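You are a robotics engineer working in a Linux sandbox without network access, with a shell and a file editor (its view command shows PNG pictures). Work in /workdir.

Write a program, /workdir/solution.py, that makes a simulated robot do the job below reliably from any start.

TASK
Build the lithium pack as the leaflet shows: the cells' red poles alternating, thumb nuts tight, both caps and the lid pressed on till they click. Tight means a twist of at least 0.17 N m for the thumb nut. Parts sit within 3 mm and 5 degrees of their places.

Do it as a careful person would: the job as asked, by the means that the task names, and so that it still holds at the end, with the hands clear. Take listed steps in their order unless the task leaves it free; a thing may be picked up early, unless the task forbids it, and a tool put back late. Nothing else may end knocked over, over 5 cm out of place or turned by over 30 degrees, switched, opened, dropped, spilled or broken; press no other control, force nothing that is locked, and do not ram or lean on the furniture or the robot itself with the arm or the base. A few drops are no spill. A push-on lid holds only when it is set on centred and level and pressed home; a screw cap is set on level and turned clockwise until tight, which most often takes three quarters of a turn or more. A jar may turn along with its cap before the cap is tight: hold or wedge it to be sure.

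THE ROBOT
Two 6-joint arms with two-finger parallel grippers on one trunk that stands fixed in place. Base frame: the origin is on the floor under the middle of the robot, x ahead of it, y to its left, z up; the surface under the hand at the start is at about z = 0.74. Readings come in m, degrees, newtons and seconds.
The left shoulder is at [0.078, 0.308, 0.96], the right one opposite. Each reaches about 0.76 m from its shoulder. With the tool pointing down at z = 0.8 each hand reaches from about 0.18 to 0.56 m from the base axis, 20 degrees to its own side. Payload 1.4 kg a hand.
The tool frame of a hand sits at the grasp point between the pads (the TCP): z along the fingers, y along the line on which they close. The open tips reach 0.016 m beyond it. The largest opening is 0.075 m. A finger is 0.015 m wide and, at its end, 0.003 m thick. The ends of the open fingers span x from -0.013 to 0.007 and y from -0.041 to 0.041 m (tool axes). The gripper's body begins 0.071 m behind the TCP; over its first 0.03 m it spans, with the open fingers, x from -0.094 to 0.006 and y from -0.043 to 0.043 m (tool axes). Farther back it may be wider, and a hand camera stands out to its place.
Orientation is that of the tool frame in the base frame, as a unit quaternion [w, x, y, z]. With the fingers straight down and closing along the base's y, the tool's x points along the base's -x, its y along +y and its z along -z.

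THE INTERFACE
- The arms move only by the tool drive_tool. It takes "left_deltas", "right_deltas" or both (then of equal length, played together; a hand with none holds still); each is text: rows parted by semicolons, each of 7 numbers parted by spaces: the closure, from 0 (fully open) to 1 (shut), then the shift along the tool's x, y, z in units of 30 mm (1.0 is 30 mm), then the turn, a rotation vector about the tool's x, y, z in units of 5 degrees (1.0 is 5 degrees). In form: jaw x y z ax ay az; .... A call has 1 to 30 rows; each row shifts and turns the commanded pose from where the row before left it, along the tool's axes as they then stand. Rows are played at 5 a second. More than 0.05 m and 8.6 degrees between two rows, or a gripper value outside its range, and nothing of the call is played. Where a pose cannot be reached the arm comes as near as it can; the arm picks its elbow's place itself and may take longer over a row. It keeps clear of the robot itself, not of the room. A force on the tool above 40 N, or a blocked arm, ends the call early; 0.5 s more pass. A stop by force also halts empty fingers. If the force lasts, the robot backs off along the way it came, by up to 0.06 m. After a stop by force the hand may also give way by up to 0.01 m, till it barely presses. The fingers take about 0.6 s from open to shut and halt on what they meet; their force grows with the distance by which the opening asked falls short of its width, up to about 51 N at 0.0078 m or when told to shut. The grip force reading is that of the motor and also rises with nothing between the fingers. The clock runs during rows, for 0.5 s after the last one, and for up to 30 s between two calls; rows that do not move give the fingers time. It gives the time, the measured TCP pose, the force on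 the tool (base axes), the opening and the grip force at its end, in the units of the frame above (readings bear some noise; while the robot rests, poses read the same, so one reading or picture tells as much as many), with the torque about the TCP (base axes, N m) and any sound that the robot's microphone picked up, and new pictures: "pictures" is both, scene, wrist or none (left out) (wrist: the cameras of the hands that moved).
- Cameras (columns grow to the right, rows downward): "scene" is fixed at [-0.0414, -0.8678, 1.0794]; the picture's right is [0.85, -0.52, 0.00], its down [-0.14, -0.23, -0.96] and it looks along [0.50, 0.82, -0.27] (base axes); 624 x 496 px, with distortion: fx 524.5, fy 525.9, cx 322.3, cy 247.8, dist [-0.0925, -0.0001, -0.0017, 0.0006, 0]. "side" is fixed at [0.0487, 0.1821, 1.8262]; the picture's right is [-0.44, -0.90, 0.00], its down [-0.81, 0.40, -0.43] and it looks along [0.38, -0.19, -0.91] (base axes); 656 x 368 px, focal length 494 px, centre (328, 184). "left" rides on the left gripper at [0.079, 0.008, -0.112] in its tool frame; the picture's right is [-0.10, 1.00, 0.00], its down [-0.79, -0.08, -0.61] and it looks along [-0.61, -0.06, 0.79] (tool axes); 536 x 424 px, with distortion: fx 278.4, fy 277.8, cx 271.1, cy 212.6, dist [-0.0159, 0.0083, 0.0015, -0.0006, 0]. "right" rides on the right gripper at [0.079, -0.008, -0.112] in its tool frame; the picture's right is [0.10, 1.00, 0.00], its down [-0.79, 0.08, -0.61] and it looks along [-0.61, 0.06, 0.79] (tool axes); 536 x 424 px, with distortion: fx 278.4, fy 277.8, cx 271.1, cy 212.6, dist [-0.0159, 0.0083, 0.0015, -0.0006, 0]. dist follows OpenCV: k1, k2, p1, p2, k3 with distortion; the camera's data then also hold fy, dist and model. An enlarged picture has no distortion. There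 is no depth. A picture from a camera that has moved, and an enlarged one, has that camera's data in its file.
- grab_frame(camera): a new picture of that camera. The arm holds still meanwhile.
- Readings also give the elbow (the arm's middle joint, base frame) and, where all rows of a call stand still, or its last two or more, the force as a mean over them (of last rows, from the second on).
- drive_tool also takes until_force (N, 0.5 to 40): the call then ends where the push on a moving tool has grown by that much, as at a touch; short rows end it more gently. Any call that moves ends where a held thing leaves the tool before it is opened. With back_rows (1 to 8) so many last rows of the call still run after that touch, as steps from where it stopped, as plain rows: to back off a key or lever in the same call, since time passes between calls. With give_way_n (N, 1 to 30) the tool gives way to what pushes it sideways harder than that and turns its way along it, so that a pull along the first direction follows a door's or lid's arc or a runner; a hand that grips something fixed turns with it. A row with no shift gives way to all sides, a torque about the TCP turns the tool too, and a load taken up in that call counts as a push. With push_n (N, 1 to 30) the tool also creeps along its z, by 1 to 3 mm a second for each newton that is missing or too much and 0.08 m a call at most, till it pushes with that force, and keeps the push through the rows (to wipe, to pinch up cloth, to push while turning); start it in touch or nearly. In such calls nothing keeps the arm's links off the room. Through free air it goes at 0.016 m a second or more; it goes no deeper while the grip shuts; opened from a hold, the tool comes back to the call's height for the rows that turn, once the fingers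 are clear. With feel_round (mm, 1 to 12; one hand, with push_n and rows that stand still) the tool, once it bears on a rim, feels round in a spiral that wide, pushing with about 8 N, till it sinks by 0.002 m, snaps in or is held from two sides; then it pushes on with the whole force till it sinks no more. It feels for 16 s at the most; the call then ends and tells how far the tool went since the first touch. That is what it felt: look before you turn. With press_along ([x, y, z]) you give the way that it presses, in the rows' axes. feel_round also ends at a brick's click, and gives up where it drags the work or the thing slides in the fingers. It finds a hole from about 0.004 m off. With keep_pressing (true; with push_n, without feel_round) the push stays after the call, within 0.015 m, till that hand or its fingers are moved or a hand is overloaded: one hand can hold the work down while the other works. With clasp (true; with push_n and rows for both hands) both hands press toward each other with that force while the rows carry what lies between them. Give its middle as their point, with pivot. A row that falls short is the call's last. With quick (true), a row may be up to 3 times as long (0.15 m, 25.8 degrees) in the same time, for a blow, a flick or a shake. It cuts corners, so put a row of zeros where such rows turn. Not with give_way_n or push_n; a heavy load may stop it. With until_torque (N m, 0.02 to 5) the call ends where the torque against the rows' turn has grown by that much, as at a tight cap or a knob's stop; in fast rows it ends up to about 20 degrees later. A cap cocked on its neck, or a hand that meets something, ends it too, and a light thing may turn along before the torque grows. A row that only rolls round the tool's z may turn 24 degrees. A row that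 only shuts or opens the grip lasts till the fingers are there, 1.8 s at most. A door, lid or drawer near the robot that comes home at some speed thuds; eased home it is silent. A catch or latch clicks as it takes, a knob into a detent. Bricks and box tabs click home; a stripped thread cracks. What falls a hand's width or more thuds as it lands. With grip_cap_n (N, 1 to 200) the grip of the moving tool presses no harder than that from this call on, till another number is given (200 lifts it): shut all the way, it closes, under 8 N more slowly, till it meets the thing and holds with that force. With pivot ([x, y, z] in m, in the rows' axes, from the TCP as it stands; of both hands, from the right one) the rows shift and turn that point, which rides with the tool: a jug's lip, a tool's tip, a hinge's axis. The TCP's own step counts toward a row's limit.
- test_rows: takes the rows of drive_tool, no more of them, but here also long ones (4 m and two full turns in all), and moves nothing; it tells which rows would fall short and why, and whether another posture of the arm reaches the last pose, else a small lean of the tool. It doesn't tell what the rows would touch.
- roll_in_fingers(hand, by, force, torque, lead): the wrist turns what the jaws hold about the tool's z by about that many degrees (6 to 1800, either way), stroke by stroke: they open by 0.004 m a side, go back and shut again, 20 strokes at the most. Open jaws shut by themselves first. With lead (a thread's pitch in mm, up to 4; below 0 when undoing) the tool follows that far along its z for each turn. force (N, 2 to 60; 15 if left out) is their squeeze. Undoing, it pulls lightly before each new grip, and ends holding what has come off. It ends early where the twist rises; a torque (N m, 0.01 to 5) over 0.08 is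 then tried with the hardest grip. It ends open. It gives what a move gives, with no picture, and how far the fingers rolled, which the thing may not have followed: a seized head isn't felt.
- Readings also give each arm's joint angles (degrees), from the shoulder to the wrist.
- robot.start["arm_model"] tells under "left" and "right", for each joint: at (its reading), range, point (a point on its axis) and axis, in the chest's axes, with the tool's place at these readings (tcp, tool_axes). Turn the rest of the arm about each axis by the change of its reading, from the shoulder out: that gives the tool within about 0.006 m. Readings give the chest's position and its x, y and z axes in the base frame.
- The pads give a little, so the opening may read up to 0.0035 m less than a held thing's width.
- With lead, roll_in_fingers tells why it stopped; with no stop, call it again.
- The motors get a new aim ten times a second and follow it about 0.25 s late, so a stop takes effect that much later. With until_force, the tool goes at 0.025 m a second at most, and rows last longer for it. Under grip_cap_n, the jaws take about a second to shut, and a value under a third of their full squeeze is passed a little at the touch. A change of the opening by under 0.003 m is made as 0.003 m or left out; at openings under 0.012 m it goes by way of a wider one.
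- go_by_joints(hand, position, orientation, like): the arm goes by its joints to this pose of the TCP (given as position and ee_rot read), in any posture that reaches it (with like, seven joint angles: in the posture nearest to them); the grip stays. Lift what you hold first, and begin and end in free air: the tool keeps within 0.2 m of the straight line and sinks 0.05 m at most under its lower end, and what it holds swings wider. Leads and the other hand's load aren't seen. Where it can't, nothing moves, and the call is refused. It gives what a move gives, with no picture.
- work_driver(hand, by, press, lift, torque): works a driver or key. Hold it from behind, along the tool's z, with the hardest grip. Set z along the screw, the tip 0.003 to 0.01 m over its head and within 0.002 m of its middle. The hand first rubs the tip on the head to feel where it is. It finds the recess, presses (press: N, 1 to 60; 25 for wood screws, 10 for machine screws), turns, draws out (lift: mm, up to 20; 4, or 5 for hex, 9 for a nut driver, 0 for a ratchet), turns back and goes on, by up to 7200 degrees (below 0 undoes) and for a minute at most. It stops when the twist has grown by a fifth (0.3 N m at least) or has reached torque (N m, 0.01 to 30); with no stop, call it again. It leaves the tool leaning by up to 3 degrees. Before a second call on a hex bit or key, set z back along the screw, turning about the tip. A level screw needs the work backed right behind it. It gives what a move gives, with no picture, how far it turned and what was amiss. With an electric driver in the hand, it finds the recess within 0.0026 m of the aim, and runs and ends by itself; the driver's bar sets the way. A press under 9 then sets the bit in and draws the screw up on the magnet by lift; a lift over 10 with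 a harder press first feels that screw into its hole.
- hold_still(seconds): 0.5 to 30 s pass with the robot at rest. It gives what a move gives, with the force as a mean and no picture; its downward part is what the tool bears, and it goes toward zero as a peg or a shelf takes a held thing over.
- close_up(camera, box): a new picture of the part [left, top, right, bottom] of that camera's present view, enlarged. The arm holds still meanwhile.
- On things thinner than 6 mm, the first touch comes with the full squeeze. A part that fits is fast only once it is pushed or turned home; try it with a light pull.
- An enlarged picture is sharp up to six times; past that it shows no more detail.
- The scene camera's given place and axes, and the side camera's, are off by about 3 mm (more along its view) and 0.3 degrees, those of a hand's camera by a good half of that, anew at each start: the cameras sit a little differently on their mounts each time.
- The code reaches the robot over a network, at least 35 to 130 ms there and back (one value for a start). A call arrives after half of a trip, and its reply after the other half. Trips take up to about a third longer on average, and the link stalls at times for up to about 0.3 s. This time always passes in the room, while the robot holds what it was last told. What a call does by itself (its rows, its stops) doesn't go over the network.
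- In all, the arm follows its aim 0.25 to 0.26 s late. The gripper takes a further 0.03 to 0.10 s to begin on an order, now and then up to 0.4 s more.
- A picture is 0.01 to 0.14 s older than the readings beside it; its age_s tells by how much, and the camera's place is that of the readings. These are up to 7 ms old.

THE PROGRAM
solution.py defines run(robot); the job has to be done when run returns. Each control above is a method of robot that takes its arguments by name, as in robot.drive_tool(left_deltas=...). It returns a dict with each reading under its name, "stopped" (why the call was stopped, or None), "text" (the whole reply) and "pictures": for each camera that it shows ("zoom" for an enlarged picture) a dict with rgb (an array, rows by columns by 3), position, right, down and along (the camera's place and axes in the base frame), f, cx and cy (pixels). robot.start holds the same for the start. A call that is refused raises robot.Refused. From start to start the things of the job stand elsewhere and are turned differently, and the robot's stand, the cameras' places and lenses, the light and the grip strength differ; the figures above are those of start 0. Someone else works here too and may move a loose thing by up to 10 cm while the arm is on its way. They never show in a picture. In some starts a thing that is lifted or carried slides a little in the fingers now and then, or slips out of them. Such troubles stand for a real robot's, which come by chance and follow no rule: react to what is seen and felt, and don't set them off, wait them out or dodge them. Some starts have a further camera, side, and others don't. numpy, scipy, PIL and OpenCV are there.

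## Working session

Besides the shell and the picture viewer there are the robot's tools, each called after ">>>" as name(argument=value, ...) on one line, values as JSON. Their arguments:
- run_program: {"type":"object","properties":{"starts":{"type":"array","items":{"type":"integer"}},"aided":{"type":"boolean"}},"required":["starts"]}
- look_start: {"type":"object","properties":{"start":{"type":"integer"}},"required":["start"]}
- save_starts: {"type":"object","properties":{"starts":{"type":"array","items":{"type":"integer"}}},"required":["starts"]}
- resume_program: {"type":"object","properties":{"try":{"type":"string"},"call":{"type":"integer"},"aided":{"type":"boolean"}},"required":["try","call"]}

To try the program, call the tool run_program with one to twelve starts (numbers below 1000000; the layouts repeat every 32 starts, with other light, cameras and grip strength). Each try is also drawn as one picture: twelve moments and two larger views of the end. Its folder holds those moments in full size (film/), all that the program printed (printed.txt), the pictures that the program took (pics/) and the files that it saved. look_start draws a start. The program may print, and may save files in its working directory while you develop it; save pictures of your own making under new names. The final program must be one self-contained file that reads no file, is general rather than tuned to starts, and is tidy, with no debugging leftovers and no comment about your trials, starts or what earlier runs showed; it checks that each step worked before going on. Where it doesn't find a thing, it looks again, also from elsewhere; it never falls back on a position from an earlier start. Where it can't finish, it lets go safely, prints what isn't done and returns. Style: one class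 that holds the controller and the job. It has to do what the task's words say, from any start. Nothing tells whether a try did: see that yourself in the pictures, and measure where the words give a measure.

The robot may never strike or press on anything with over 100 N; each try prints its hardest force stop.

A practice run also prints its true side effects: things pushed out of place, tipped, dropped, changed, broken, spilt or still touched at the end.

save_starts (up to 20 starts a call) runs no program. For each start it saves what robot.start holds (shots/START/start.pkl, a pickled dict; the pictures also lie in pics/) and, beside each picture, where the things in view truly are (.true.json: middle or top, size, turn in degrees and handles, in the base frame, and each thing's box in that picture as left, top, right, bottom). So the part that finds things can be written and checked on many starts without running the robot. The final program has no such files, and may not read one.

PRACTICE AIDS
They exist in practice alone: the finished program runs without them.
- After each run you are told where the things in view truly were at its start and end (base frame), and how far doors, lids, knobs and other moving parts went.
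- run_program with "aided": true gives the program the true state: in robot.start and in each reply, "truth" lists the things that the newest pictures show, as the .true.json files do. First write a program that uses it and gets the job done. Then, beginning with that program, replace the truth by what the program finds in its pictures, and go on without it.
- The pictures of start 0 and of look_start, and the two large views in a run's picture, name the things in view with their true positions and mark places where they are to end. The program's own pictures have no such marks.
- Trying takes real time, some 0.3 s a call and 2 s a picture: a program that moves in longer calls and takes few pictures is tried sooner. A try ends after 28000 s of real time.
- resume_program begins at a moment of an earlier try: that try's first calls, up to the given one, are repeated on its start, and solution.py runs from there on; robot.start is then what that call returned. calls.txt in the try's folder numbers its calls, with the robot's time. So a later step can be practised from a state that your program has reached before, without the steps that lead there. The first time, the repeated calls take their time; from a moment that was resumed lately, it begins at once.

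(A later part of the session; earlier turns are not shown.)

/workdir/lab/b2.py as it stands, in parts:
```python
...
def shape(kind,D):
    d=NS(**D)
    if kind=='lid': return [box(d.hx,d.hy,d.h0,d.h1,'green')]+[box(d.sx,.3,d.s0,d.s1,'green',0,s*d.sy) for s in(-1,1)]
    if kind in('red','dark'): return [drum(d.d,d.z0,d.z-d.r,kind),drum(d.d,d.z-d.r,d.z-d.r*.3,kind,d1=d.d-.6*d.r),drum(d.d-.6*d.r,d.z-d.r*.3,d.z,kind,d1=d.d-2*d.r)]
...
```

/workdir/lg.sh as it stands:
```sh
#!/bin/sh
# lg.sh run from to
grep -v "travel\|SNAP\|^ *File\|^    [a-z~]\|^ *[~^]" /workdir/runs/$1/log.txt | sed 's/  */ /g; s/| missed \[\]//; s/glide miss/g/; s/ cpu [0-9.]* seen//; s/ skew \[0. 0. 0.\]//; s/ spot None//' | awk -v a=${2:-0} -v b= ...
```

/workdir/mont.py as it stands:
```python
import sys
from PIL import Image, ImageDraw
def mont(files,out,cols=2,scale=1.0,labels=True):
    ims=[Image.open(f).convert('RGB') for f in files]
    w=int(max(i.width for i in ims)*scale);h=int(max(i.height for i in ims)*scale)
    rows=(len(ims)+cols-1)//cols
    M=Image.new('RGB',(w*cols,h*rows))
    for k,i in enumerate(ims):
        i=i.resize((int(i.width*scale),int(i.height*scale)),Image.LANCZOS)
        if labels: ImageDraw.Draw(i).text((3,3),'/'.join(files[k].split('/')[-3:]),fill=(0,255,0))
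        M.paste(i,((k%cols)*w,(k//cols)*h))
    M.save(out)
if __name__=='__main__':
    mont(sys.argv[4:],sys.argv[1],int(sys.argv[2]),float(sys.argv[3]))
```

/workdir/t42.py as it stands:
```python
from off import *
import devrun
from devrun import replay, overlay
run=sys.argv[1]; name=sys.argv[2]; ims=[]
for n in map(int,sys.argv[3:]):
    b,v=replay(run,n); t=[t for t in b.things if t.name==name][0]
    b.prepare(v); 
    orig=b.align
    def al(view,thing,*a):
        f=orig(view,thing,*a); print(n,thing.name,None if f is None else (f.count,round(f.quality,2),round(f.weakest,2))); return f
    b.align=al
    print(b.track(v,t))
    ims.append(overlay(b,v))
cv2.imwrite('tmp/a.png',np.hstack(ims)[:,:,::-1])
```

```bash
cd /workdir; ./lg.sh 032_start37 28 135 200 | grep " look " | cut -c1-200 | awk '{print $1, $0}' | sed 's/ in hand.*//' | cut -d' ' -f1,5- | head -40; python3 mont.py tmp/a.png 3 0.7 $(for n in 0050 0094 0131 0135 0139 0155; do echo runs/032_start37/ov/$n.jpg; done)
```

```text
31 look left nut17 nut14 bar12 bar11 bar10 cell3 cell2 case0  
33 look left nut17 nut14 bar12 bar11 bar10 cell3 cell2 case0  
39 look left nut14 bar12 bar11 bar10 cell3 cell2 case0  
42 look left nut14 bar12 bar11 bar10 cell3 cell2 case0 
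50 look left nut17 cell5 cell4 rack1 case0 cell2 | missed ['spacer 7', 'spacer 8'] 
54 look right nut15 bar11 bar10 case0 | missed ['spacer 7', 'spacer 8'] 
56 look right nut15 bar11 bar10 case0 | missed ['spacer 7', 'spacer 8'] 
59 look right nut15 bar11 bar10 case0 | missed ['spacer 7', 'spacer 8'] 
62 look right nut15 bar11 bar10 case0 | missed ['spacer 7', 'spacer 8'] 
65 look right nut15 bar11 bar10 case0 | missed ['spacer 7', 'spacer 8']
67 look right nut18 nut15 nut13 bar11 bar10 | missed ['spacer 7', 'spacer 8']
73 look right nut18 nut15 nut13 bar11 bar10 | missed ['spacer 7', 'spacer 8'] 
76 look right nut17 cell2 case0 | missed ['spacer 7', 'spacer 8'] 
78 look right nut17 rack1 | missed ['case 0', 'spacer 7', 'spacer 8'] 
80 look right nut17 cell2 | missed ['case 0', 'spacer 7', 'spacer 8'] 
83 look right nut17 cell2 | missed ['case 0', 'spacer 7', 'spacer 8']
85 look right nut18 nut17 nut16 nut13 bar11 bar10 cell2 | missed ['case 0', 'spacer 7', 'spacer 8']
91 look right nut18 nut17 nut16 nut13 bar11 bar10 cell2 | missed ['case 0', 'spacer 7', 'spacer 8'] 
94 look right nut18 nut17 cell2 case0 | missed ['spacer 7', 'spacer 8'] 
97 look right nut18 nut17 nut15 nut14 bar11 bar10 | missed ['spacer 7', 'spacer 8'] 
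99 look right nut18 nut17 nut15 nut14 bar11 bar10 | missed ['spacer 7', 'spacer 8'] 
101 look right nut18 nut15 nut14 bar11 bar10 | missed ['spacer 7', 'spacer 8'] 
104 look right nut18 nut17 nut15 nut14 bar11 bar10 | missed ['spacer 7', 'spacer 8']
106 look right nut18 nut17 nut16 nut15 nut14 nut13 bar11 bar10 | missed ['spacer 7', 'spacer 8']
112 look right nut18 nut17 nut16 nut15 nut14 nut13 bar11 bar10 | missed ['spacer 7', 'spacer 8'] 
115 look right nut18 nut17 spacer8 cell2 rack1 case0 | missed ['spacer 7'] 
117 look right nut18 nut17 cell2 case0 | missed ['spacer 7'] 
121 look right nut18 nut17 cell2 case0 | missed ['spacer 7'] 
123 look right nut18 nut17 case0 | missed ['spacer 7'] 
131 look right nut18 nut17 nut16 nut15 nut13 bar11 bar10 spacer9 spacer8 cell2 rack1 case0 | missed ['spacer 7'] 
135 look left cell2 | missed ['spacer 7', 'spacer 8'] 
```

View /workdir/tmp/a.png

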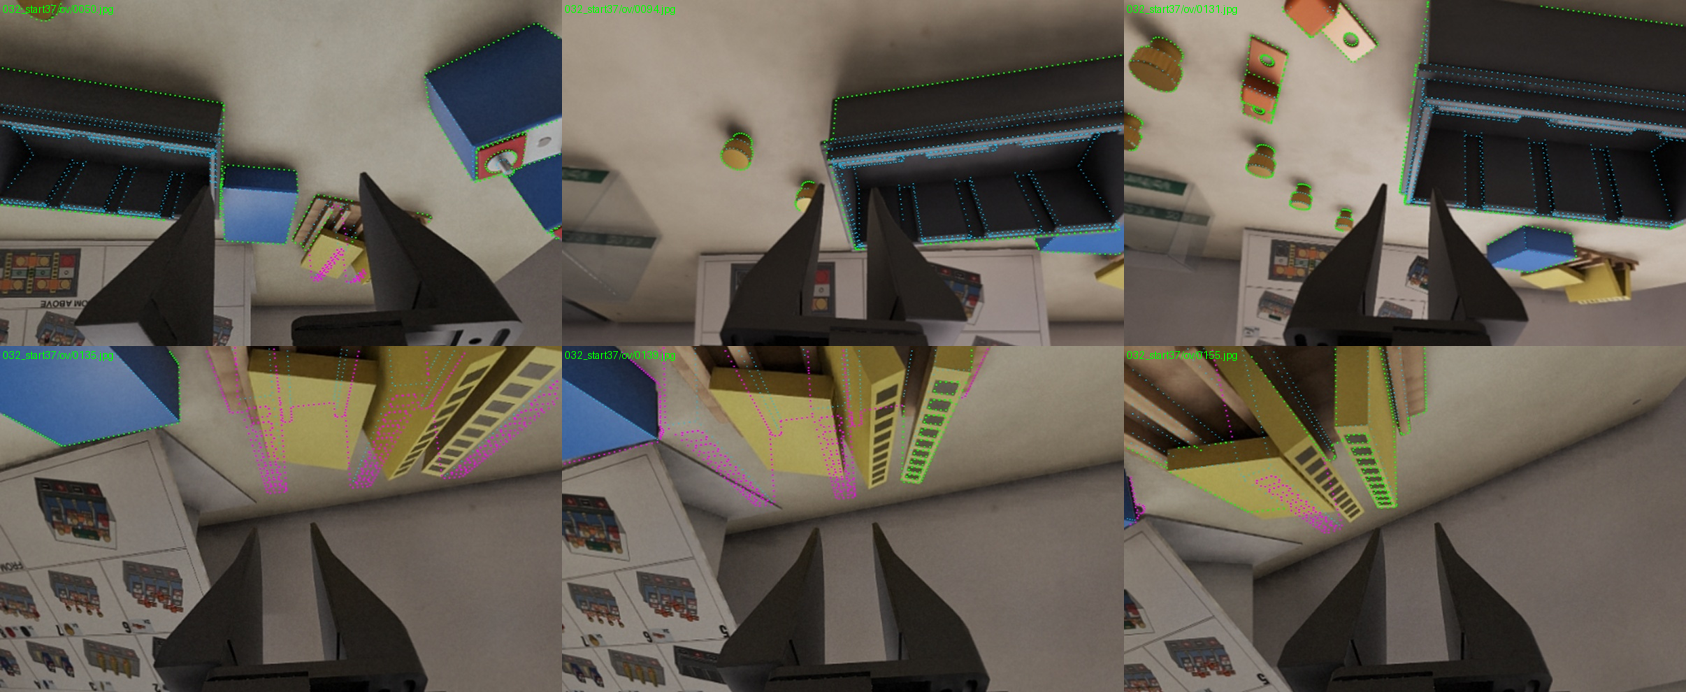

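```bash
cd /workdir; ./lg.sh 032_start35 520 1060 150 | grep -v " look \| g \[\|line_up\|jaws\|bear\|anchor\|withdraw\|release\|look_at\|swing\|lift\|recover\|search\|empty" | head -100; tail -40 runs/032_start35/printed.txt
```

```text
 524 648.0 insert [right bar 11 tilt 10 g2 cost 2.3] bar at (-50, 25)
 525 653.6 ! drive_tool {} None ['heard: thud']
 525 653.6 DROP bar 11 [ 495.6 -106.9 894.7] in case [ 80.3 171.9 153.7]
 526 655.2 TROUBLE the held thing left the tool
 527 656.3 forget bar 11
 592 770.8 fill bar at (-50, 25)
 592 770.8 take [right bar 12 tilt 0 g1 cost 3.7]
 603 780.7 insert [right bar 12 tilt 0 g1 cost 3.7] bar at (-50, 25)
 622 805.0 LANDED bar [-1.9 0.9 9.3] tilt 1.0 RIM
 637 817.7 LANDED bar [ 0.1 -0.3 -0.8] tilt 0.1 in
 638 818.5 fasten right bar at (-50, 25)
 644 822.7 forget bar 11
 644 822.7 INSPECT bar at (-50, 25) [ 1.6 -0.8 0.1] True True
 644 822.7 fill bar at (0, -25)
 644 822.7 take [right bar 10 tilt 20 g3 cost 3.3]
 677 854.8 insert [right bar 10 tilt 20 g3 cost 3.3] bar at (0, -25)
 686 868.9 LANDED bar [-0.4 0.8 -0.3] tilt 0.2 in
 687 869.8 fasten right bar at (0, -25)
 692 874.2 INSPECT bar at (0, -25) [ 1.3 -0.3 0.1] True True
 692 874.2 fill bar at (50, 25)
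 692 874.2 take [left bar 11 tilt 10 g12 cost 7.7]
 704 893.9 insert [left bar 11 tilt 10 g12 cost 7.7] bar at (50, 25)
 705 897.5 DROP bar 11 [357.3 -50.1 877.6] in case [ 48.6 25.3 137.4]
 706 899.1 TROUBLE the held thing left the tool
 707 900.2 forget bar 11
 715 914.3 forget bar 11
 715 914.3 RESTS bar 11 [369. -56.1 846. ] axis [ 0.2 -0. 1. ]
 715 914.3 fill bar at (50, 25)
 715 914.3 take [right bar 11 tilt 10 g12 cost 7.5]
 728 935.4 insert [right bar 11 tilt 10 g12 cost 7.5] bar at (50, 25)
 742 949.5 LANDED bar [-2.5 0.5 8.4] tilt 0.8 RIM
 753 959.9 LANDED bar [-0.9 0.6 -1.1] tilt 0.7 in
 754 960.8 fasten right bar at (50, 25)
 759 965.2 INSPECT bar at (50, 25) [ 0.5 -0.5 0.1] True True
 759 965.2 fill nut at (-75, 25)
 759 965.2 take [left nut 14 tilt 0 g1 cost 0.0]
 773 985.3 insert [left nut 14 tilt 0 g1 cost 0.0] nut at (-75, 25)
 779 995.4 LANDED nut [1.1 0.1 2.5] tilt 0.3 in
 780 996.3 fasten left nut at (-75, 25)
 785 1001.8 INSPECT nut at (-75, 25) [0.4 3. 0.2] True True
 785 1001.8 fill nut at (-25, 25)
 785 1001.8 take [right nut 13 tilt 0 g1 cost 7.9 spot [0.471, -0.015]]
 805 1032.3 set_down [right nut 13 tilt 0 g1 cost 7.9 spot [0.471, -0.015]]
 813 1043.1 fill nut at (-25, 25)
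 813 1043.1 take [left nut 13 tilt 0 g1 cost 0.2]
 826 1062.9 insert [left nut 13 tilt 0 g1 cost 0.2] nut at (-25, 25)
 841 1082.5 LANDED nut [1.6 2.1 7.2] tilt 0.5 RIM
 863 1101.1 LANDED nut [0.8 1. 2.7] tilt 0.4 in
 864 1102.0 fasten left nut at (-25, 25)
 869 1107.6 INSPECT nut at (-25, 25) [0.9 3.2 0.2] True False
 869 1107.6 fill nut at (-25, -25)
 869 1107.6 take [right nut 15 tilt 0 g1 cost 0.6]
 881 1127.8 insert [right nut 15 tilt 0 g1 cost 0.6] nut at (-25, -25)
 889 1143.1 LANDED nut [-1.2 1. 7.8] tilt 0.9 RIM
 896 1149.3 LANDED nut [-1.3 0.8 7.7] tilt 0.3 RIM
 911 1162.0 LANDED nut [ 0.7 -0.7 2.7] tilt 0.4 in
 912 1162.8 fasten right nut at (-25, -25)
 917 1170.3 INSPECT nut at (-25, -25) [1.2 3.4 0.1] True False
 917 1170.3 fill nut at (25, -25)
 917 1170.3 take [right nut 16 tilt 0 g1 cost 0.0]
 931 1184.5 insert [right nut 16 tilt 0 g1 cost 0.0] nut at (25, -25)
 946 1202.9 LANDED nut [-0.4 -1.4 4.5] tilt 0.6 RIM
 965 1218.7 LANDED nut [-1.1 1.2 4. ] tilt 0.9 in
 966 1219.6 fasten right nut at (25, -25)
 969 1225.1 ! drive_tool {} None ['heard: thud']
 972 1226.4 TROUBLE the nut is not where it should be
 972 1226.4 fill nut at (25, -25)
 972 1226.4 INSPECT nut at (25, -25) [4.7 4.7 0. ] True False
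 972 1226.4 fill nut at (25, 25)
 972 1226.4 take [right nut 18 tilt 30 g4 cost 8.2 spot [0.53, -0.17]]
 982 1241.6 set_down [right nut 18 tilt 30 g4 cost 8.2 spot [0.53, -0.17]]
 990 1250.7 fill nut at (25, 25)
 990 1250.7 take [right nut 18 tilt 0 g1 cost 0.0]
1000 1260.9 insert [right nut 18 tilt 0 g1 cost 0.0] nut at (25, 25)
1005 1269.2 LANDED nut [-0.1 -0.4 2.3] tilt 0.3 in
1006 1270.1 fasten right nut at (25, 25)
1011 1276.9 INSPECT nut at (25, 25) [0.8 2.1 0.1] True True
1011 1276.9 fill nut at (75, 25)
1011 1276.9 take [left nut 17 tilt 50 g6 cost 12.0 spot [0.504, -0.078]]
1027 1300.1 set_down [left nut 17 tilt 50 g6 cost 12.0 spot [0.504, -0.078]]
1035 1309.5 fill nut at (75, 25)
1035 1309.5 take [right nut 17 tilt 0 g1 cost 0.0]
1052 1332.8 insert [right nut 17 tilt 0 g1 cost 0.0] nut at (75, 25)
1053 1335.0 DROP nut 17 [475. -74. 829.7] in case [ 51. 146. 89.]
1054 1336.6 TROUBLE the held thing left the tool
1055 1337.7 forget nut 17
1060 1344.3 forget nut 17
1060 1344.3 fill nut at (75, 25)
1060 1344.3 take [right nut 17 tilt 0 g1 cost 1.3]
```

```bash
cd /workdir; ./lg.sh 032_start35 526 600 150 | grep " look " | cut -c1-130| head -8; python3 top.py 032_start35:520 032_start35:692; cp tmp/a.png tmp/b.png; ls runs/032_start35/ov | awk -F. '$1>=527 && $1<=592' | tr '\n' ' '; python3 mont.py tmp/c.png 4 0.53 $(ls runs/032_start35/ov/*.jpg | awk -F'[/.]' '$4>=527 && $4<=548' | head -7) runs/032_start35/ov/0644.jpg; python3 -c "
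import cv2,numpy as np
a=cv2.imread('tmp/b.png'); b=cv2.imread('tmp/c.png'); w=min(a.shape[1],b.shape[1]); cv2.imwrite('tmp/a.png',np.vstack([a[:,:w],b[:,:w]]))"
```

```text
 531 659.7 look right nut17 nut16 nut15 lid6 | missed ['bar 11'] 
 534 662.1 look right nut18 nut17 nut16 nut15 | missed ['bar 11'] 
 537 664.9 look right blackcap20 redcap19 nut16 nut15 nut13 bar10 spacer9 spacer8 cell5 cell4 cell3 cell2 case0 | missed ['bar 11'
 540 669.4 look right nut18 nut16 nut15 nut14 bar10 spacer8 cell5 cell4 cell3 cell2 case0 | missed ['bar 11'] 
 543 674.2 look right blackcap20 nut14 bar10 spacer9 spacer8 cell5 cell4 cell3 cell2 rack1 case0 | missed ['bar 11'] 
 546 680.0 look right blackcap20 nut16 nut15 nut14 bar10 spacer8 cell5 cell4 cell3 cell2 rack1 case0 | missed ['bar 11'] 
 549 685.1 look right blackcap20 redcap19 nut17 nut16 nut15 nut13 bar10 case0 | missed ['bar 11'] 
 552 688.0 look right nut14 spacer8 cell5 cell4 cell3 cell2 rack1 case0 | missed ['bar 11'] 
0531.jpg 0534.jpg 0537.jpg 0540.jpg 0543.jpg 0546.jpg 0549.jpg 0552.jpg 0555.jpg 0558.jpg 0561.jpg 0565.jpg 0569.jpg 0573.jpg 0576.jpg 0579.jpg 0582.jpg 0585.jpg 0589.jpg 0592.jpg 
```

View /workdir/tmp/a.png

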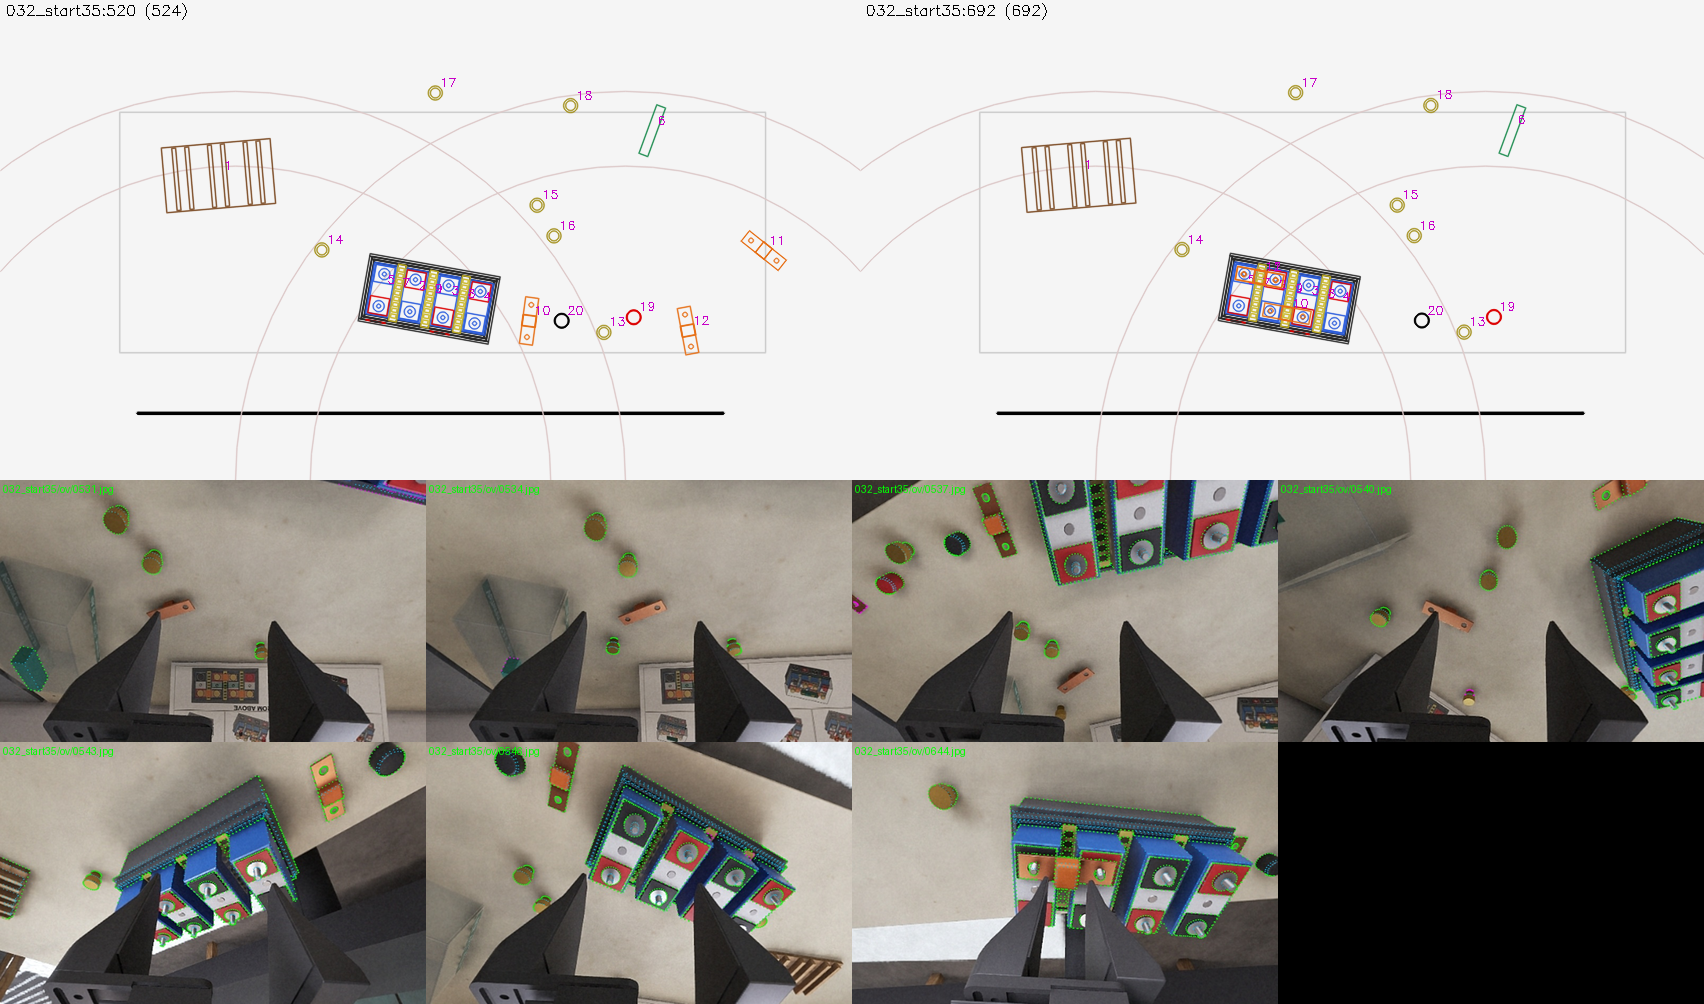

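```bash
cd /workdir; for a in "33 1190 1330" "34 775 900" "39 1750 1800"; do set -- $a; echo == $1; ./lg.sh 032_start$1 $2 $3 150 | grep -v " look \| g \[\|line_up\|jaws\|bear\|anchor\|withdraw\|release\|look_at\|swing\|lift\|recover\|search\|empty" | head -32; done
```

```text
== 33
1198 1696.7 TROUBLE the lid is not where it should be
1199 1698.2 set_down [right lid 6 tilt 30 g3 cost 6.3 spot [0.449, 0.071]]
1200 1700.2 DROP lid 6 [452.6 77.1 774.6] in case [-224.3 -10.8 34.6]
1201 1701.7 TROUBLE the held thing left the tool
1202 1702.7 forget lid 6
1212 1716.3 fill lid at (0, 0)
1212 1716.3 take [left lid 6 tilt 10 g1 cost 0.2]
1223 1734.8 insert [left lid 6 tilt 10 g1 cost 0.2] lid at (0, 0)
1238 1753.5 TROUBLE the lid is not where it should be
1239 1756.4 set_down [left lid 6 tilt 10 g1 cost 6.9 spot [0.456, 0.095]]
1250 1773.0 TROUBLE something lies on the spot on the table
1251 1774.2 set_down [left lid 6 tilt 10 g1 cost 5.3 spot [0.455, 0.095]]
1259 1781.9 fill lid at (0, 0)
1259 1781.9 take [left lid 6 tilt 10 g1 cost 2.2]
1269 1789.4 insert [left lid 6 tilt 10 g1 cost 2.2] lid at (0, 0)
1284 1807.1 TROUBLE the lid is not where it should be
1285 1809.9 set_down [left lid 6 tilt 10 g1 cost 7.1 spot [0.285, 0.33]]
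1298 1828.3 fill lid at (0, 0)
1298 1828.3 take [left lid 6 tilt 10 g1 cost 4.2]
1309 1844.7 insert [left lid 6 tilt 10 g1 cost 4.2] lid at (0, 0)
1318 1857.6 TROUBLE the lid is not where it should be
1319 1860.0 set_down [left lid 6 tilt 10 g1 cost 6.9 spot [0.461, 0.124]]
== 34
 781 1049.5 set_down [right lid 6 tilt 50 g5 cost 13.2 spot [0.555, -0.251]]
 782 1052.5 DROP lid 6 [ 576.6 -265.6 801.7] in case [321.4 229.1 60.3]
 783 1054.1 TROUBLE the held thing left the tool
 784 1055.1 forget lid 6
 788 1061.2 fill lid at (0, 0)
 788 1061.2 take [right lid 6 tilt 20 g2 cost 3.3]
 792 1067.2 forget lid 6
 792 1067.2 TROUBLE things have moved round the lid
 792 1067.2 fill lid at (0, 0)
 792 1067.2 take [right lid 6 tilt 30 g3 cost 6.4]
 806 1080.2 insert [right lid 6 tilt 30 g3 cost 6.4] lid at (0, 0)
 819 1098.0 LANDED lid [-5.7 -0.8 12.1] tilt 1.5 RIM
 839 1114.0 LANDED lid [-2.5 0.8 10.8] tilt 1.5 RIM
 859 1130.0 LANDED lid [-1.8 -2.5 10.6] tilt 1.5 RIM
 881 1147.3 LANDED lid [-0.5 0.9 10.7] tilt 1.2 RIM
 892 1156.2 LANDED lid [-3.6 -1.9 9.8] tilt 1.1 RIM
== 39
1755 2802.2 forget bar 12
1755 2802.2 TROUBLE the lid is not where it should be
1756 2804.2 set_down [right lid 6 tilt 60 g6 cost 9.6 spot [0.462, 0.101]]
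1757 2805.9 DROP lid 6 [488.4 109.1 774.3] in case [ 56.1 383.9 34.1]
1758 2807.6 TROUBLE the held thing left the tool
1759 2808.6 set_down [right lid 6 tilt 60 g6 cost 9.4 spot [0.482, 0.111]]
1772 2819.5 TROUBLE the lid is not where it should be
1773 2821.4 set_down [right lid 6 tilt 60 g6 cost 9.4 spot [0.485, 0.109]]
1785 2835.1 TROUBLE something lies on the spot on the table
1786 2837.1 set_down [right lid 6 tilt 60 g6 cost 9.4 spot [0.483, 0.102]]
1797 2849.0 TROUBLE something lies on the spot on the table
1798 2850.3 set_down [right lid 6 tilt 60 g6 cost 9.6 spot [0.466, 0.112]]
```

```bash
cd /workdir; ./lg.sh 032_start33 1180 1240 170 | grep -v " g \[" | sed 's/| missed.*\]\( in\)/\1/' | cut -c1-170; python3 t42.py 032_start33 "lid 6" $(ls runs/032_start33/ov | awk -F. '$1>=1196 && $1<=1198 || $1>=1237 && $1<=1238 {print $1+0}')
```

```text
1183 1683.0 lift right 0.03
1185 1684.4 look right redcap19 cell4  in hand [-0.8 0.1 -1.2 -0.3 -0. 0. ]
1186 1684.4 look right redcap19 cell4 case0  in hand [-0.8 0.1 -1.1 -0.3 -0. 0. ]
1186 1684.4 TROUBLE the lid is not where it should be
1186 1684.4 recover
1186 1684.4 empty right
1187 1686.8 set_down [right lid 6 tilt 30 g3 cost 6.4 spot [0.449, 0.06]]
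1189 1688.7 look right redcap19 cell5 cell4 rack1 case0  in hand [-0.8 0.1 -1.1 -0.3 -0. 0. ]
1195 1695.3 lift right 0.03
1197 1696.7 look right redcap19 cell4 rack1  in hand [-0.8 0.1 -1.1 -0.3 -0. 0. ]
1198 1696.7 look right redcap19 cell4 rack1  in hand [-0.8 0.1 -1.1 -0.3 -0. 0. ]
1198 1696.7 TROUBLE the lid is not where it should be
1198 1696.7 recover
1198 1696.7 empty right
1199 1698.2 set_down [right lid 6 tilt 30 g3 cost 6.3 spot [0.449, 0.071]]
1200 1700.2 DROP lid 6 [452.6 77.1 774.6] in case [-224.3 -10.8 34.6]
1201 1701.7 TROUBLE the held thing left the tool
1201 1701.7 recover
1201 1701.7 empty right
1202 1702.7 forget lid 6
1202 1702.7 search 
1202 1702.7 look_at 
1203 1704.1 jaws 75.0 -> 74.9 0.1
1203 1704.1 anchor right
1206 1707.7 look right redcap19 rack1 | missed ['lid 6', 'spacer 9', 'nut 17'] 
1206 1707.7 look_at 
1207 1708.8 jaws 75.0 -> 74.9 0.1
1209 1710.4 look right blackcap20 redcap19 nut13 bar11 spacer7 cell4 cell3 rack1 | missed ['lid 6', 'spacer 9', 'nut 17'] 
1209 1710.4 look_at 
1210 1711.7 jaws 75.0 -> 74.9 0.1
1212 1716.3 look right redcap19 nut17 nut16 nut15 nut13 bar12 bar11 bar10 cell5 cell4 cell3 cell2 rack1 case0 lid6 | missed ['spacer 9'] 
1212 1716.3 fill lid at (0, 0)
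1212 1716.3 take [left lid 6 tilt 10 g1 cost 0.2]
1214 1723.5 jaws 28.4 -> 28.6 0.0
1216 1729.3 look left nut13 bar11 lid6 cell4 cell3 case0 | missed ['spacer 9'] 
1216 1729.3 line_up left lid 6 0.0015
1218 1730.8 look left nut13 bar11 lid6 cell4 cell3 case0 | missed ['spacer 9'] 
1219 1732.2 line_up left lid 6 0.0012
1220 1732.2 look left lid6 cell4 cell3 | missed ['spacer 9'] 
1221 1733.4 jaws 0.0 -> 13.7 49.8
1221 1733.4 lift left 0.033
1223 1734.8 look left nut13 bar11 lid6 cell4 cell3 case0  in hand [ 1.1 -0.1 1.3 0.4 -0.3 -0.1]
1223 1734.8 insert [left lid 6 tilt 10 g1 cost 0.2] lid at (0, 0)
1225 1741.9 look left blackcap20 redcap19 nut17 nut16 nut15 nut14 nut13 bar12 bar11 bar10 lid6 cell5 cell4 cell3 cell2 rack1  in hand [ 1.1 -0.1 1.2 
1225 1741.9 line_up left lid 6 0.0006 
1231 1748.6 look left blackcap20 nut17 nut15 nut13 bar12 bar11 bar10 lid6 cell5 cell4 cell3 cell2 rack1 case0  in h
1237 1753.5 look left blackcap20 redcap19 nut17 nut15 nut14 bar12 bar11 bar10 cell5 cell4 cell3 cell2 rack1  in hand [14.1 -0.4 4.
1238 1753.5 look left blackcap20 redcap19 nut17 nut15 bar12 bar11 bar10 cell5 cell4 cell3 cell2 rack1  in hand [14.1 -0.
1238 1753.5 TROUBLE the lid is not where it should be
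1238 1753.5 recover
1238 1753.5 empty left
1239 1756.4 set_down [left lid 6 tilt 10 g1 cost 6.9 spot [0.456, 0.095]]
1197 lid 6 (np.int64(41), np.float64(0.39), np.float64(0.2))
1197 lid 6 (np.int64(34), np.float64(0.24), np.float64(0.12))
1197 lid 6 (np.int64(77), np.float64(0.21), np.float64(0.15))
False
1198 lid 6 (np.int64(41), np.float64(0.39), np.float64(0.2))
1198 lid 6 (np.int64(44), np.float64(0.34), np.float64(0.32))
1198 lid 6 (np.int64(34), np.float64(0.38), np.float64(0.35))
False
1237 lid 6 (np.int64(48), np.float64(0.31), np.float64(0.1))
1237 lid 6 (np.int64(60), np.float64(0.48), np.float64(0.28))
1237 lid 6 (np.int64(47), np.float64(0.43), np.float64(0.28))
False
1238 lid 6 (np.int64(48), np.float64(0.4), np.float64(0.34))
1238 lid 6 (np.int64(44), np.float64(0.41), np.float64(0.28))
1238 lid 6 (np.int64(67), np.float64(0.49), np.float64(0.47))
False
```

View /workdir/tmp/a.png

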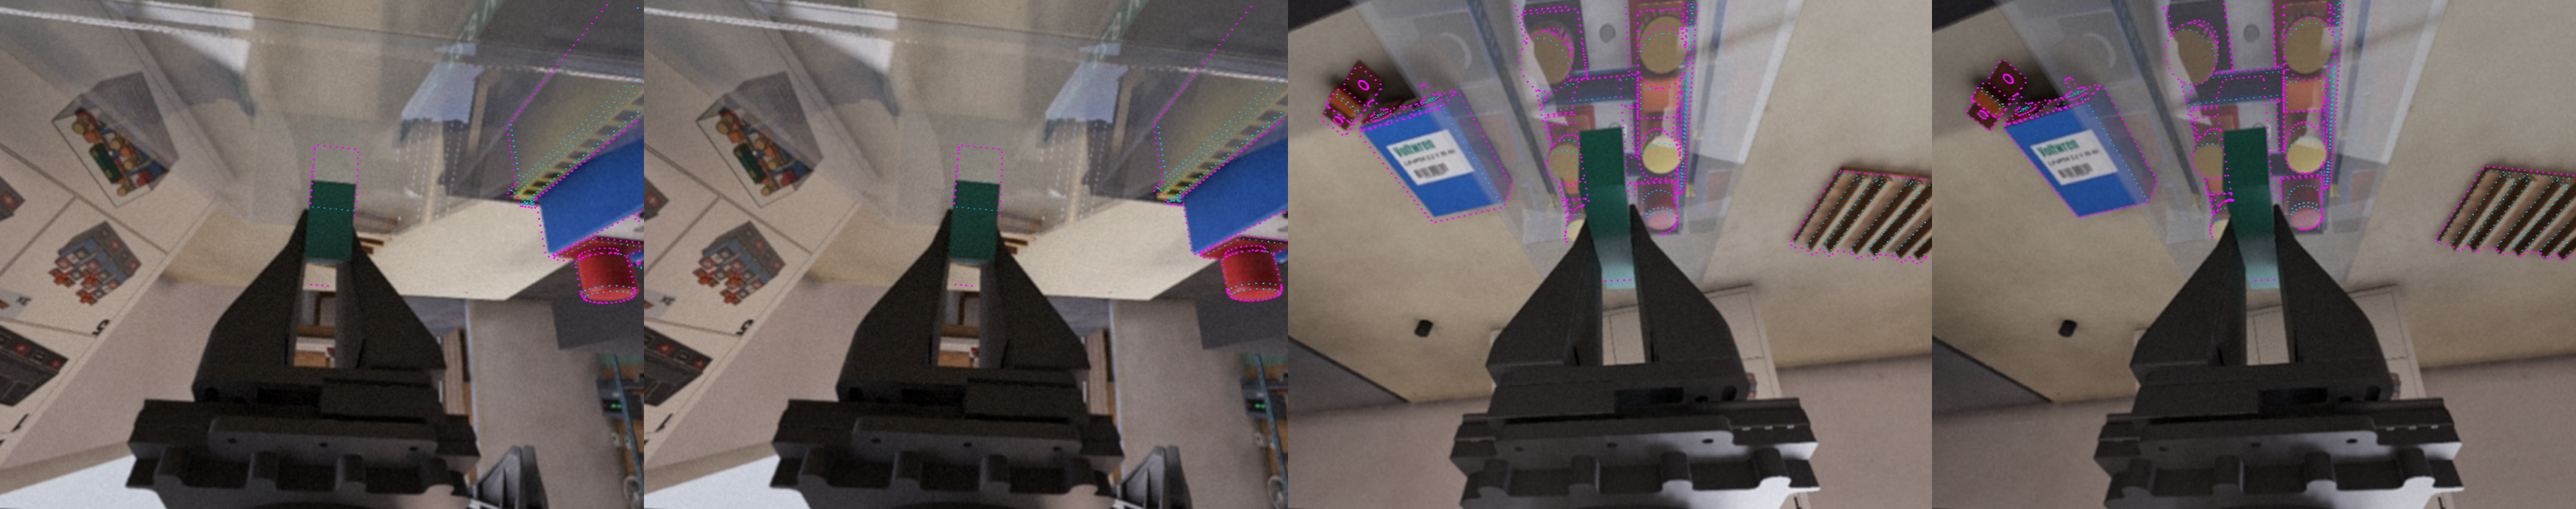

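```bash
cd /workdir; ./lg.sh 032_start33 1132 1186 400 | sed 's/| missed \[[^]]*\]//; s/\(look [a-z]*\) .*\(lid6\).* in hand/\1 \2 in hand/' | cut -c1-150 | grep -v "jaws\|anchor\|recover\|empty" | head -60; python3 mont.py tmp/a.png 4 0.6 $(ls runs/032_start33/ov/*.jpg | awk -F'[/.]' '$4>=1133 && $4<=1175' | head -12)
```

```text
1132 1614.5 look left blackcap20 redcap19 nut17 nut16 nut13 bar12 bar11 spacer7 cell5 cell4 cell3 rack1 case0  
1132 1614.5 INSPECT red cap at (-75, -25) [1.7 1.8 0. ] False False
1132 1614.5 GIVEUP red cap at (-75, -25) a part is missing or out of reach
1132 1614.5 fill lid at (0, 0)
1132 1614.5 take [right lid 6 tilt 30 g3 cost 8.0]
1136 1625.5 look right blackcap20 bar10 lid6 cell3 cell2 case0  
1136 1625.5 line_up right lid 6 0.0015
1137 1626.9 g [ 0.8 -0.6 0.9] [ 0.2 0.2 -0. ] F [ 0.1 -0.6 1.1] z 134.7
1138 1626.9 look right blackcap20 bar10 lid6 cell3  
1139 1628.8 g [1.1 0.1 0.7] [ 0.1 0.2 -0.3] F [-0.3 -1.2 1.3] z 107.6
1139 1628.8 line_up right lid 6 0.0012
1140 1628.8 look right blackcap20 bar10 lid6 cell3 case0  
1141 1630.1 g [-0.3 0. -0.4] [-0. 0.2 -0.1] F [ 3.6 -0.3 0. ] z 106.4
1142 1630.1 look right blackcap20 bar10 lid6 cell3 case0  
1143 1631.2 lift right 0.033
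1144 1632.6 g [-4.1 -0. -5.1] [-0.7 0.1 0.1] F [ 0.6 0.1 -3.6] z 29.6
1145 1632.6 look right lid6 in hand [-0.5 0.1 -1.2 0. -0.2 0.1]
1145 1632.6 insert [right lid 6 tilt 30 g3 cost 8.0] lid at (0, 0)
1148 1641.6 look right lid6 in hand [-0.5 0.1 -1.3 -0.3 -0.2 0.1]
1148 1641.6 line_up right lid 6 0.0006 
1149 1644.7 g [15.3 -0.4 27.2] [-1.8 -2.6 0.5] F [1.7 3.9 9.1] z 101.7
1150 1645.8 g [19.4 -0.8 20.7] [-1.4 -3. 0.7] F [ 3.2 -0.5 11.1] z 95.3
1151 1646.8 g [21.3 -0.7 18.4] [-1.3 -3.4 1. ] F [ 4.6 -2.3 12.4] z 93.0
1152 1647.6 g [24.1 -1.3 18.3] [-1.2 -4.2 1.1] F [ 5.1 -1.6 13.3] z 92.9
1153 1648.3 g [24.9 -1.3 18.1] [-1.3 -4.9 1.1] F [ 6.6 0.7 14.4] z 92.7
1154 1648.3 look right lid6 in hand [-0.8 0.1 -1.2 -0.3 -0. 0. ]
1155 1649.9 g [27.3 -3.2 18.9] [-1. -5.7 0.9] F [ 6.9 -2. 11.9] z 93.4
1156 1650.6 g [27.3 -3. 19. ] [-1. -5.7 1. ] F [ 6.3 -2.1 12.9] z 93.5
1157 1651.4 g [27.4 -2.9 19. ] [-1. -5.8 1. ] F [ 6.7 0.9 14.1] z 93.5
1158 1652.2 g [27.4 -2.9 19. ] [-1. -5.8 1. ] F [ 6.4 0.7 13.2] z 93.5
1159 1653.0 g [27.9 -2.4 18.6] [-0.8 -6.1 0.8] F [ 7. -2.5 11.4] z 93.2
1160 1653.0 look right blackcap20 redcap19 nut16 nut15 nut14 nut13 bar11 cell5 cell3 case0  in hand [-0.8 0.1 -1.1 -0.3 -0. 0. ]
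1161 1653.0 look right blackcap20 redcap19 nut16 nut15 nut14 nut13 bar12 bar11 cell5 cell3 case0  in hand [-0.8 0.1 -1.1 -0.3 -0. 0. ]
1161 1653.0 TROUBLE the lid is not where it should be
1162 1655.3 set_down [right lid 6 tilt 30 g3 cost 7.8 spot [0.45, 0.069]]
1165 1665.0 look right redcap19 cell4 rack1 case0  in hand [-0.8 0.1 -1.1 -0.3 -0. 0. ]
1166 1666.9 g [ 0.2 8.8 17.8] [-0.5 -2.1 -0.2] F [3.8 1.7 5. ] z 23.8
1167 1667.8 g [ 0.4 8.7 16. ] [-0.3 -2.3 -0.1] F [-2.4 -6.2 8.3] z 22.0
1168 1668.8 g [ 0.5 8.2 15.8] [-0.3 -2.1 -0.1] F [ 2.4 -0.3 9.7] z 21.8
1169 1669.6 g [ 1. 7.7 15.6] [-0.2 -2.1 -0.1] F [ 1.6 -2.3 10.9] z 21.6
1170 1670.3 g [ 1.6 7.5 15.5] [ 0.1 -2.3 -0.2] F [ 1.6 -3. 10.4] z 21.5
1171 1671.5 g [ 1.8 7.6 23.9] [ 0.2 -2.4 -0.2] F [ 0.4 -2.8 14.9] z 19.9
1171 1671.5 lift right 0.03
1172 1672.9 g [ 3.1 7. -1.8] [ 0.3 -1.3 -0.5] F [2.9 0.9 5.4] z 24.1
1173 1672.9 look right redcap19 cell4 rack1  in hand [-0.8 0.1 -1.1 -0.3 -0. 0. ]
1174 1672.9 look right redcap19 cell4 rack1  in hand [-0.8 0.1 -1.1 -0.3 -0. 0. ]
1174 1672.9 TROUBLE the lid is not where it should be
1175 1674.4 set_down [right lid 6 tilt 30 g3 cost 6.4 spot [0.45, 0.038]]
1177 1676.4 look right redcap19 cell5 cell4 rack1  in hand [-0.8 0.1 -1.2 -0.3 -0. 0. ]
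1178 1678.3 g [ 0.2 10.8 16.8] [-0.3 -2. 0. ] F [2.8 2.3 5.1] z 22.8
1179 1679.3 g [ 0. 10.1 15.6] [-0.4 -2.1 -0.1] F [0. 0.4 6.9] z 21.6
1180 1680.3 g [-0.4 10.1 14.6] [-0.5 -2.2 -0. ] F [-1. -0.6 9.3] z 20.6
1181 1681.1 g [-0.5 10.5 14.1] [-0.5 -2.4 -0.2] F [-1.5 -1. 11.4] z 20.1
1182 1681.8 g [-0.7 10.2 14.2] [-0.6 -2.3 -0.3] F [-3.6 -3.3 9.1] z 20.2
1183 1683.0 g [-0.1 10.2 23.3] [-0.6 -2.6 -0.3] F [-1.7 -2. 14. ] z 19.3
1183 1683.0 lift right 0.03
1184 1684.4 g [-0.2 0.9 -1.6] [-0. -0.6 -0. ] F [-6.4 -3.7 2. ] z 24.4
1185 1684.4 look right redcap19 cell4  in hand [-0.8 0.1 -1.2 -0.3 -0. 0. ]
1186 1684.4 look right redcap19 cell4 case0  in hand [-0.8 0.1 -1.1 -0.3 -0. 0. ]
1186 1684.4 TROUBLE the lid is not where it should be
```

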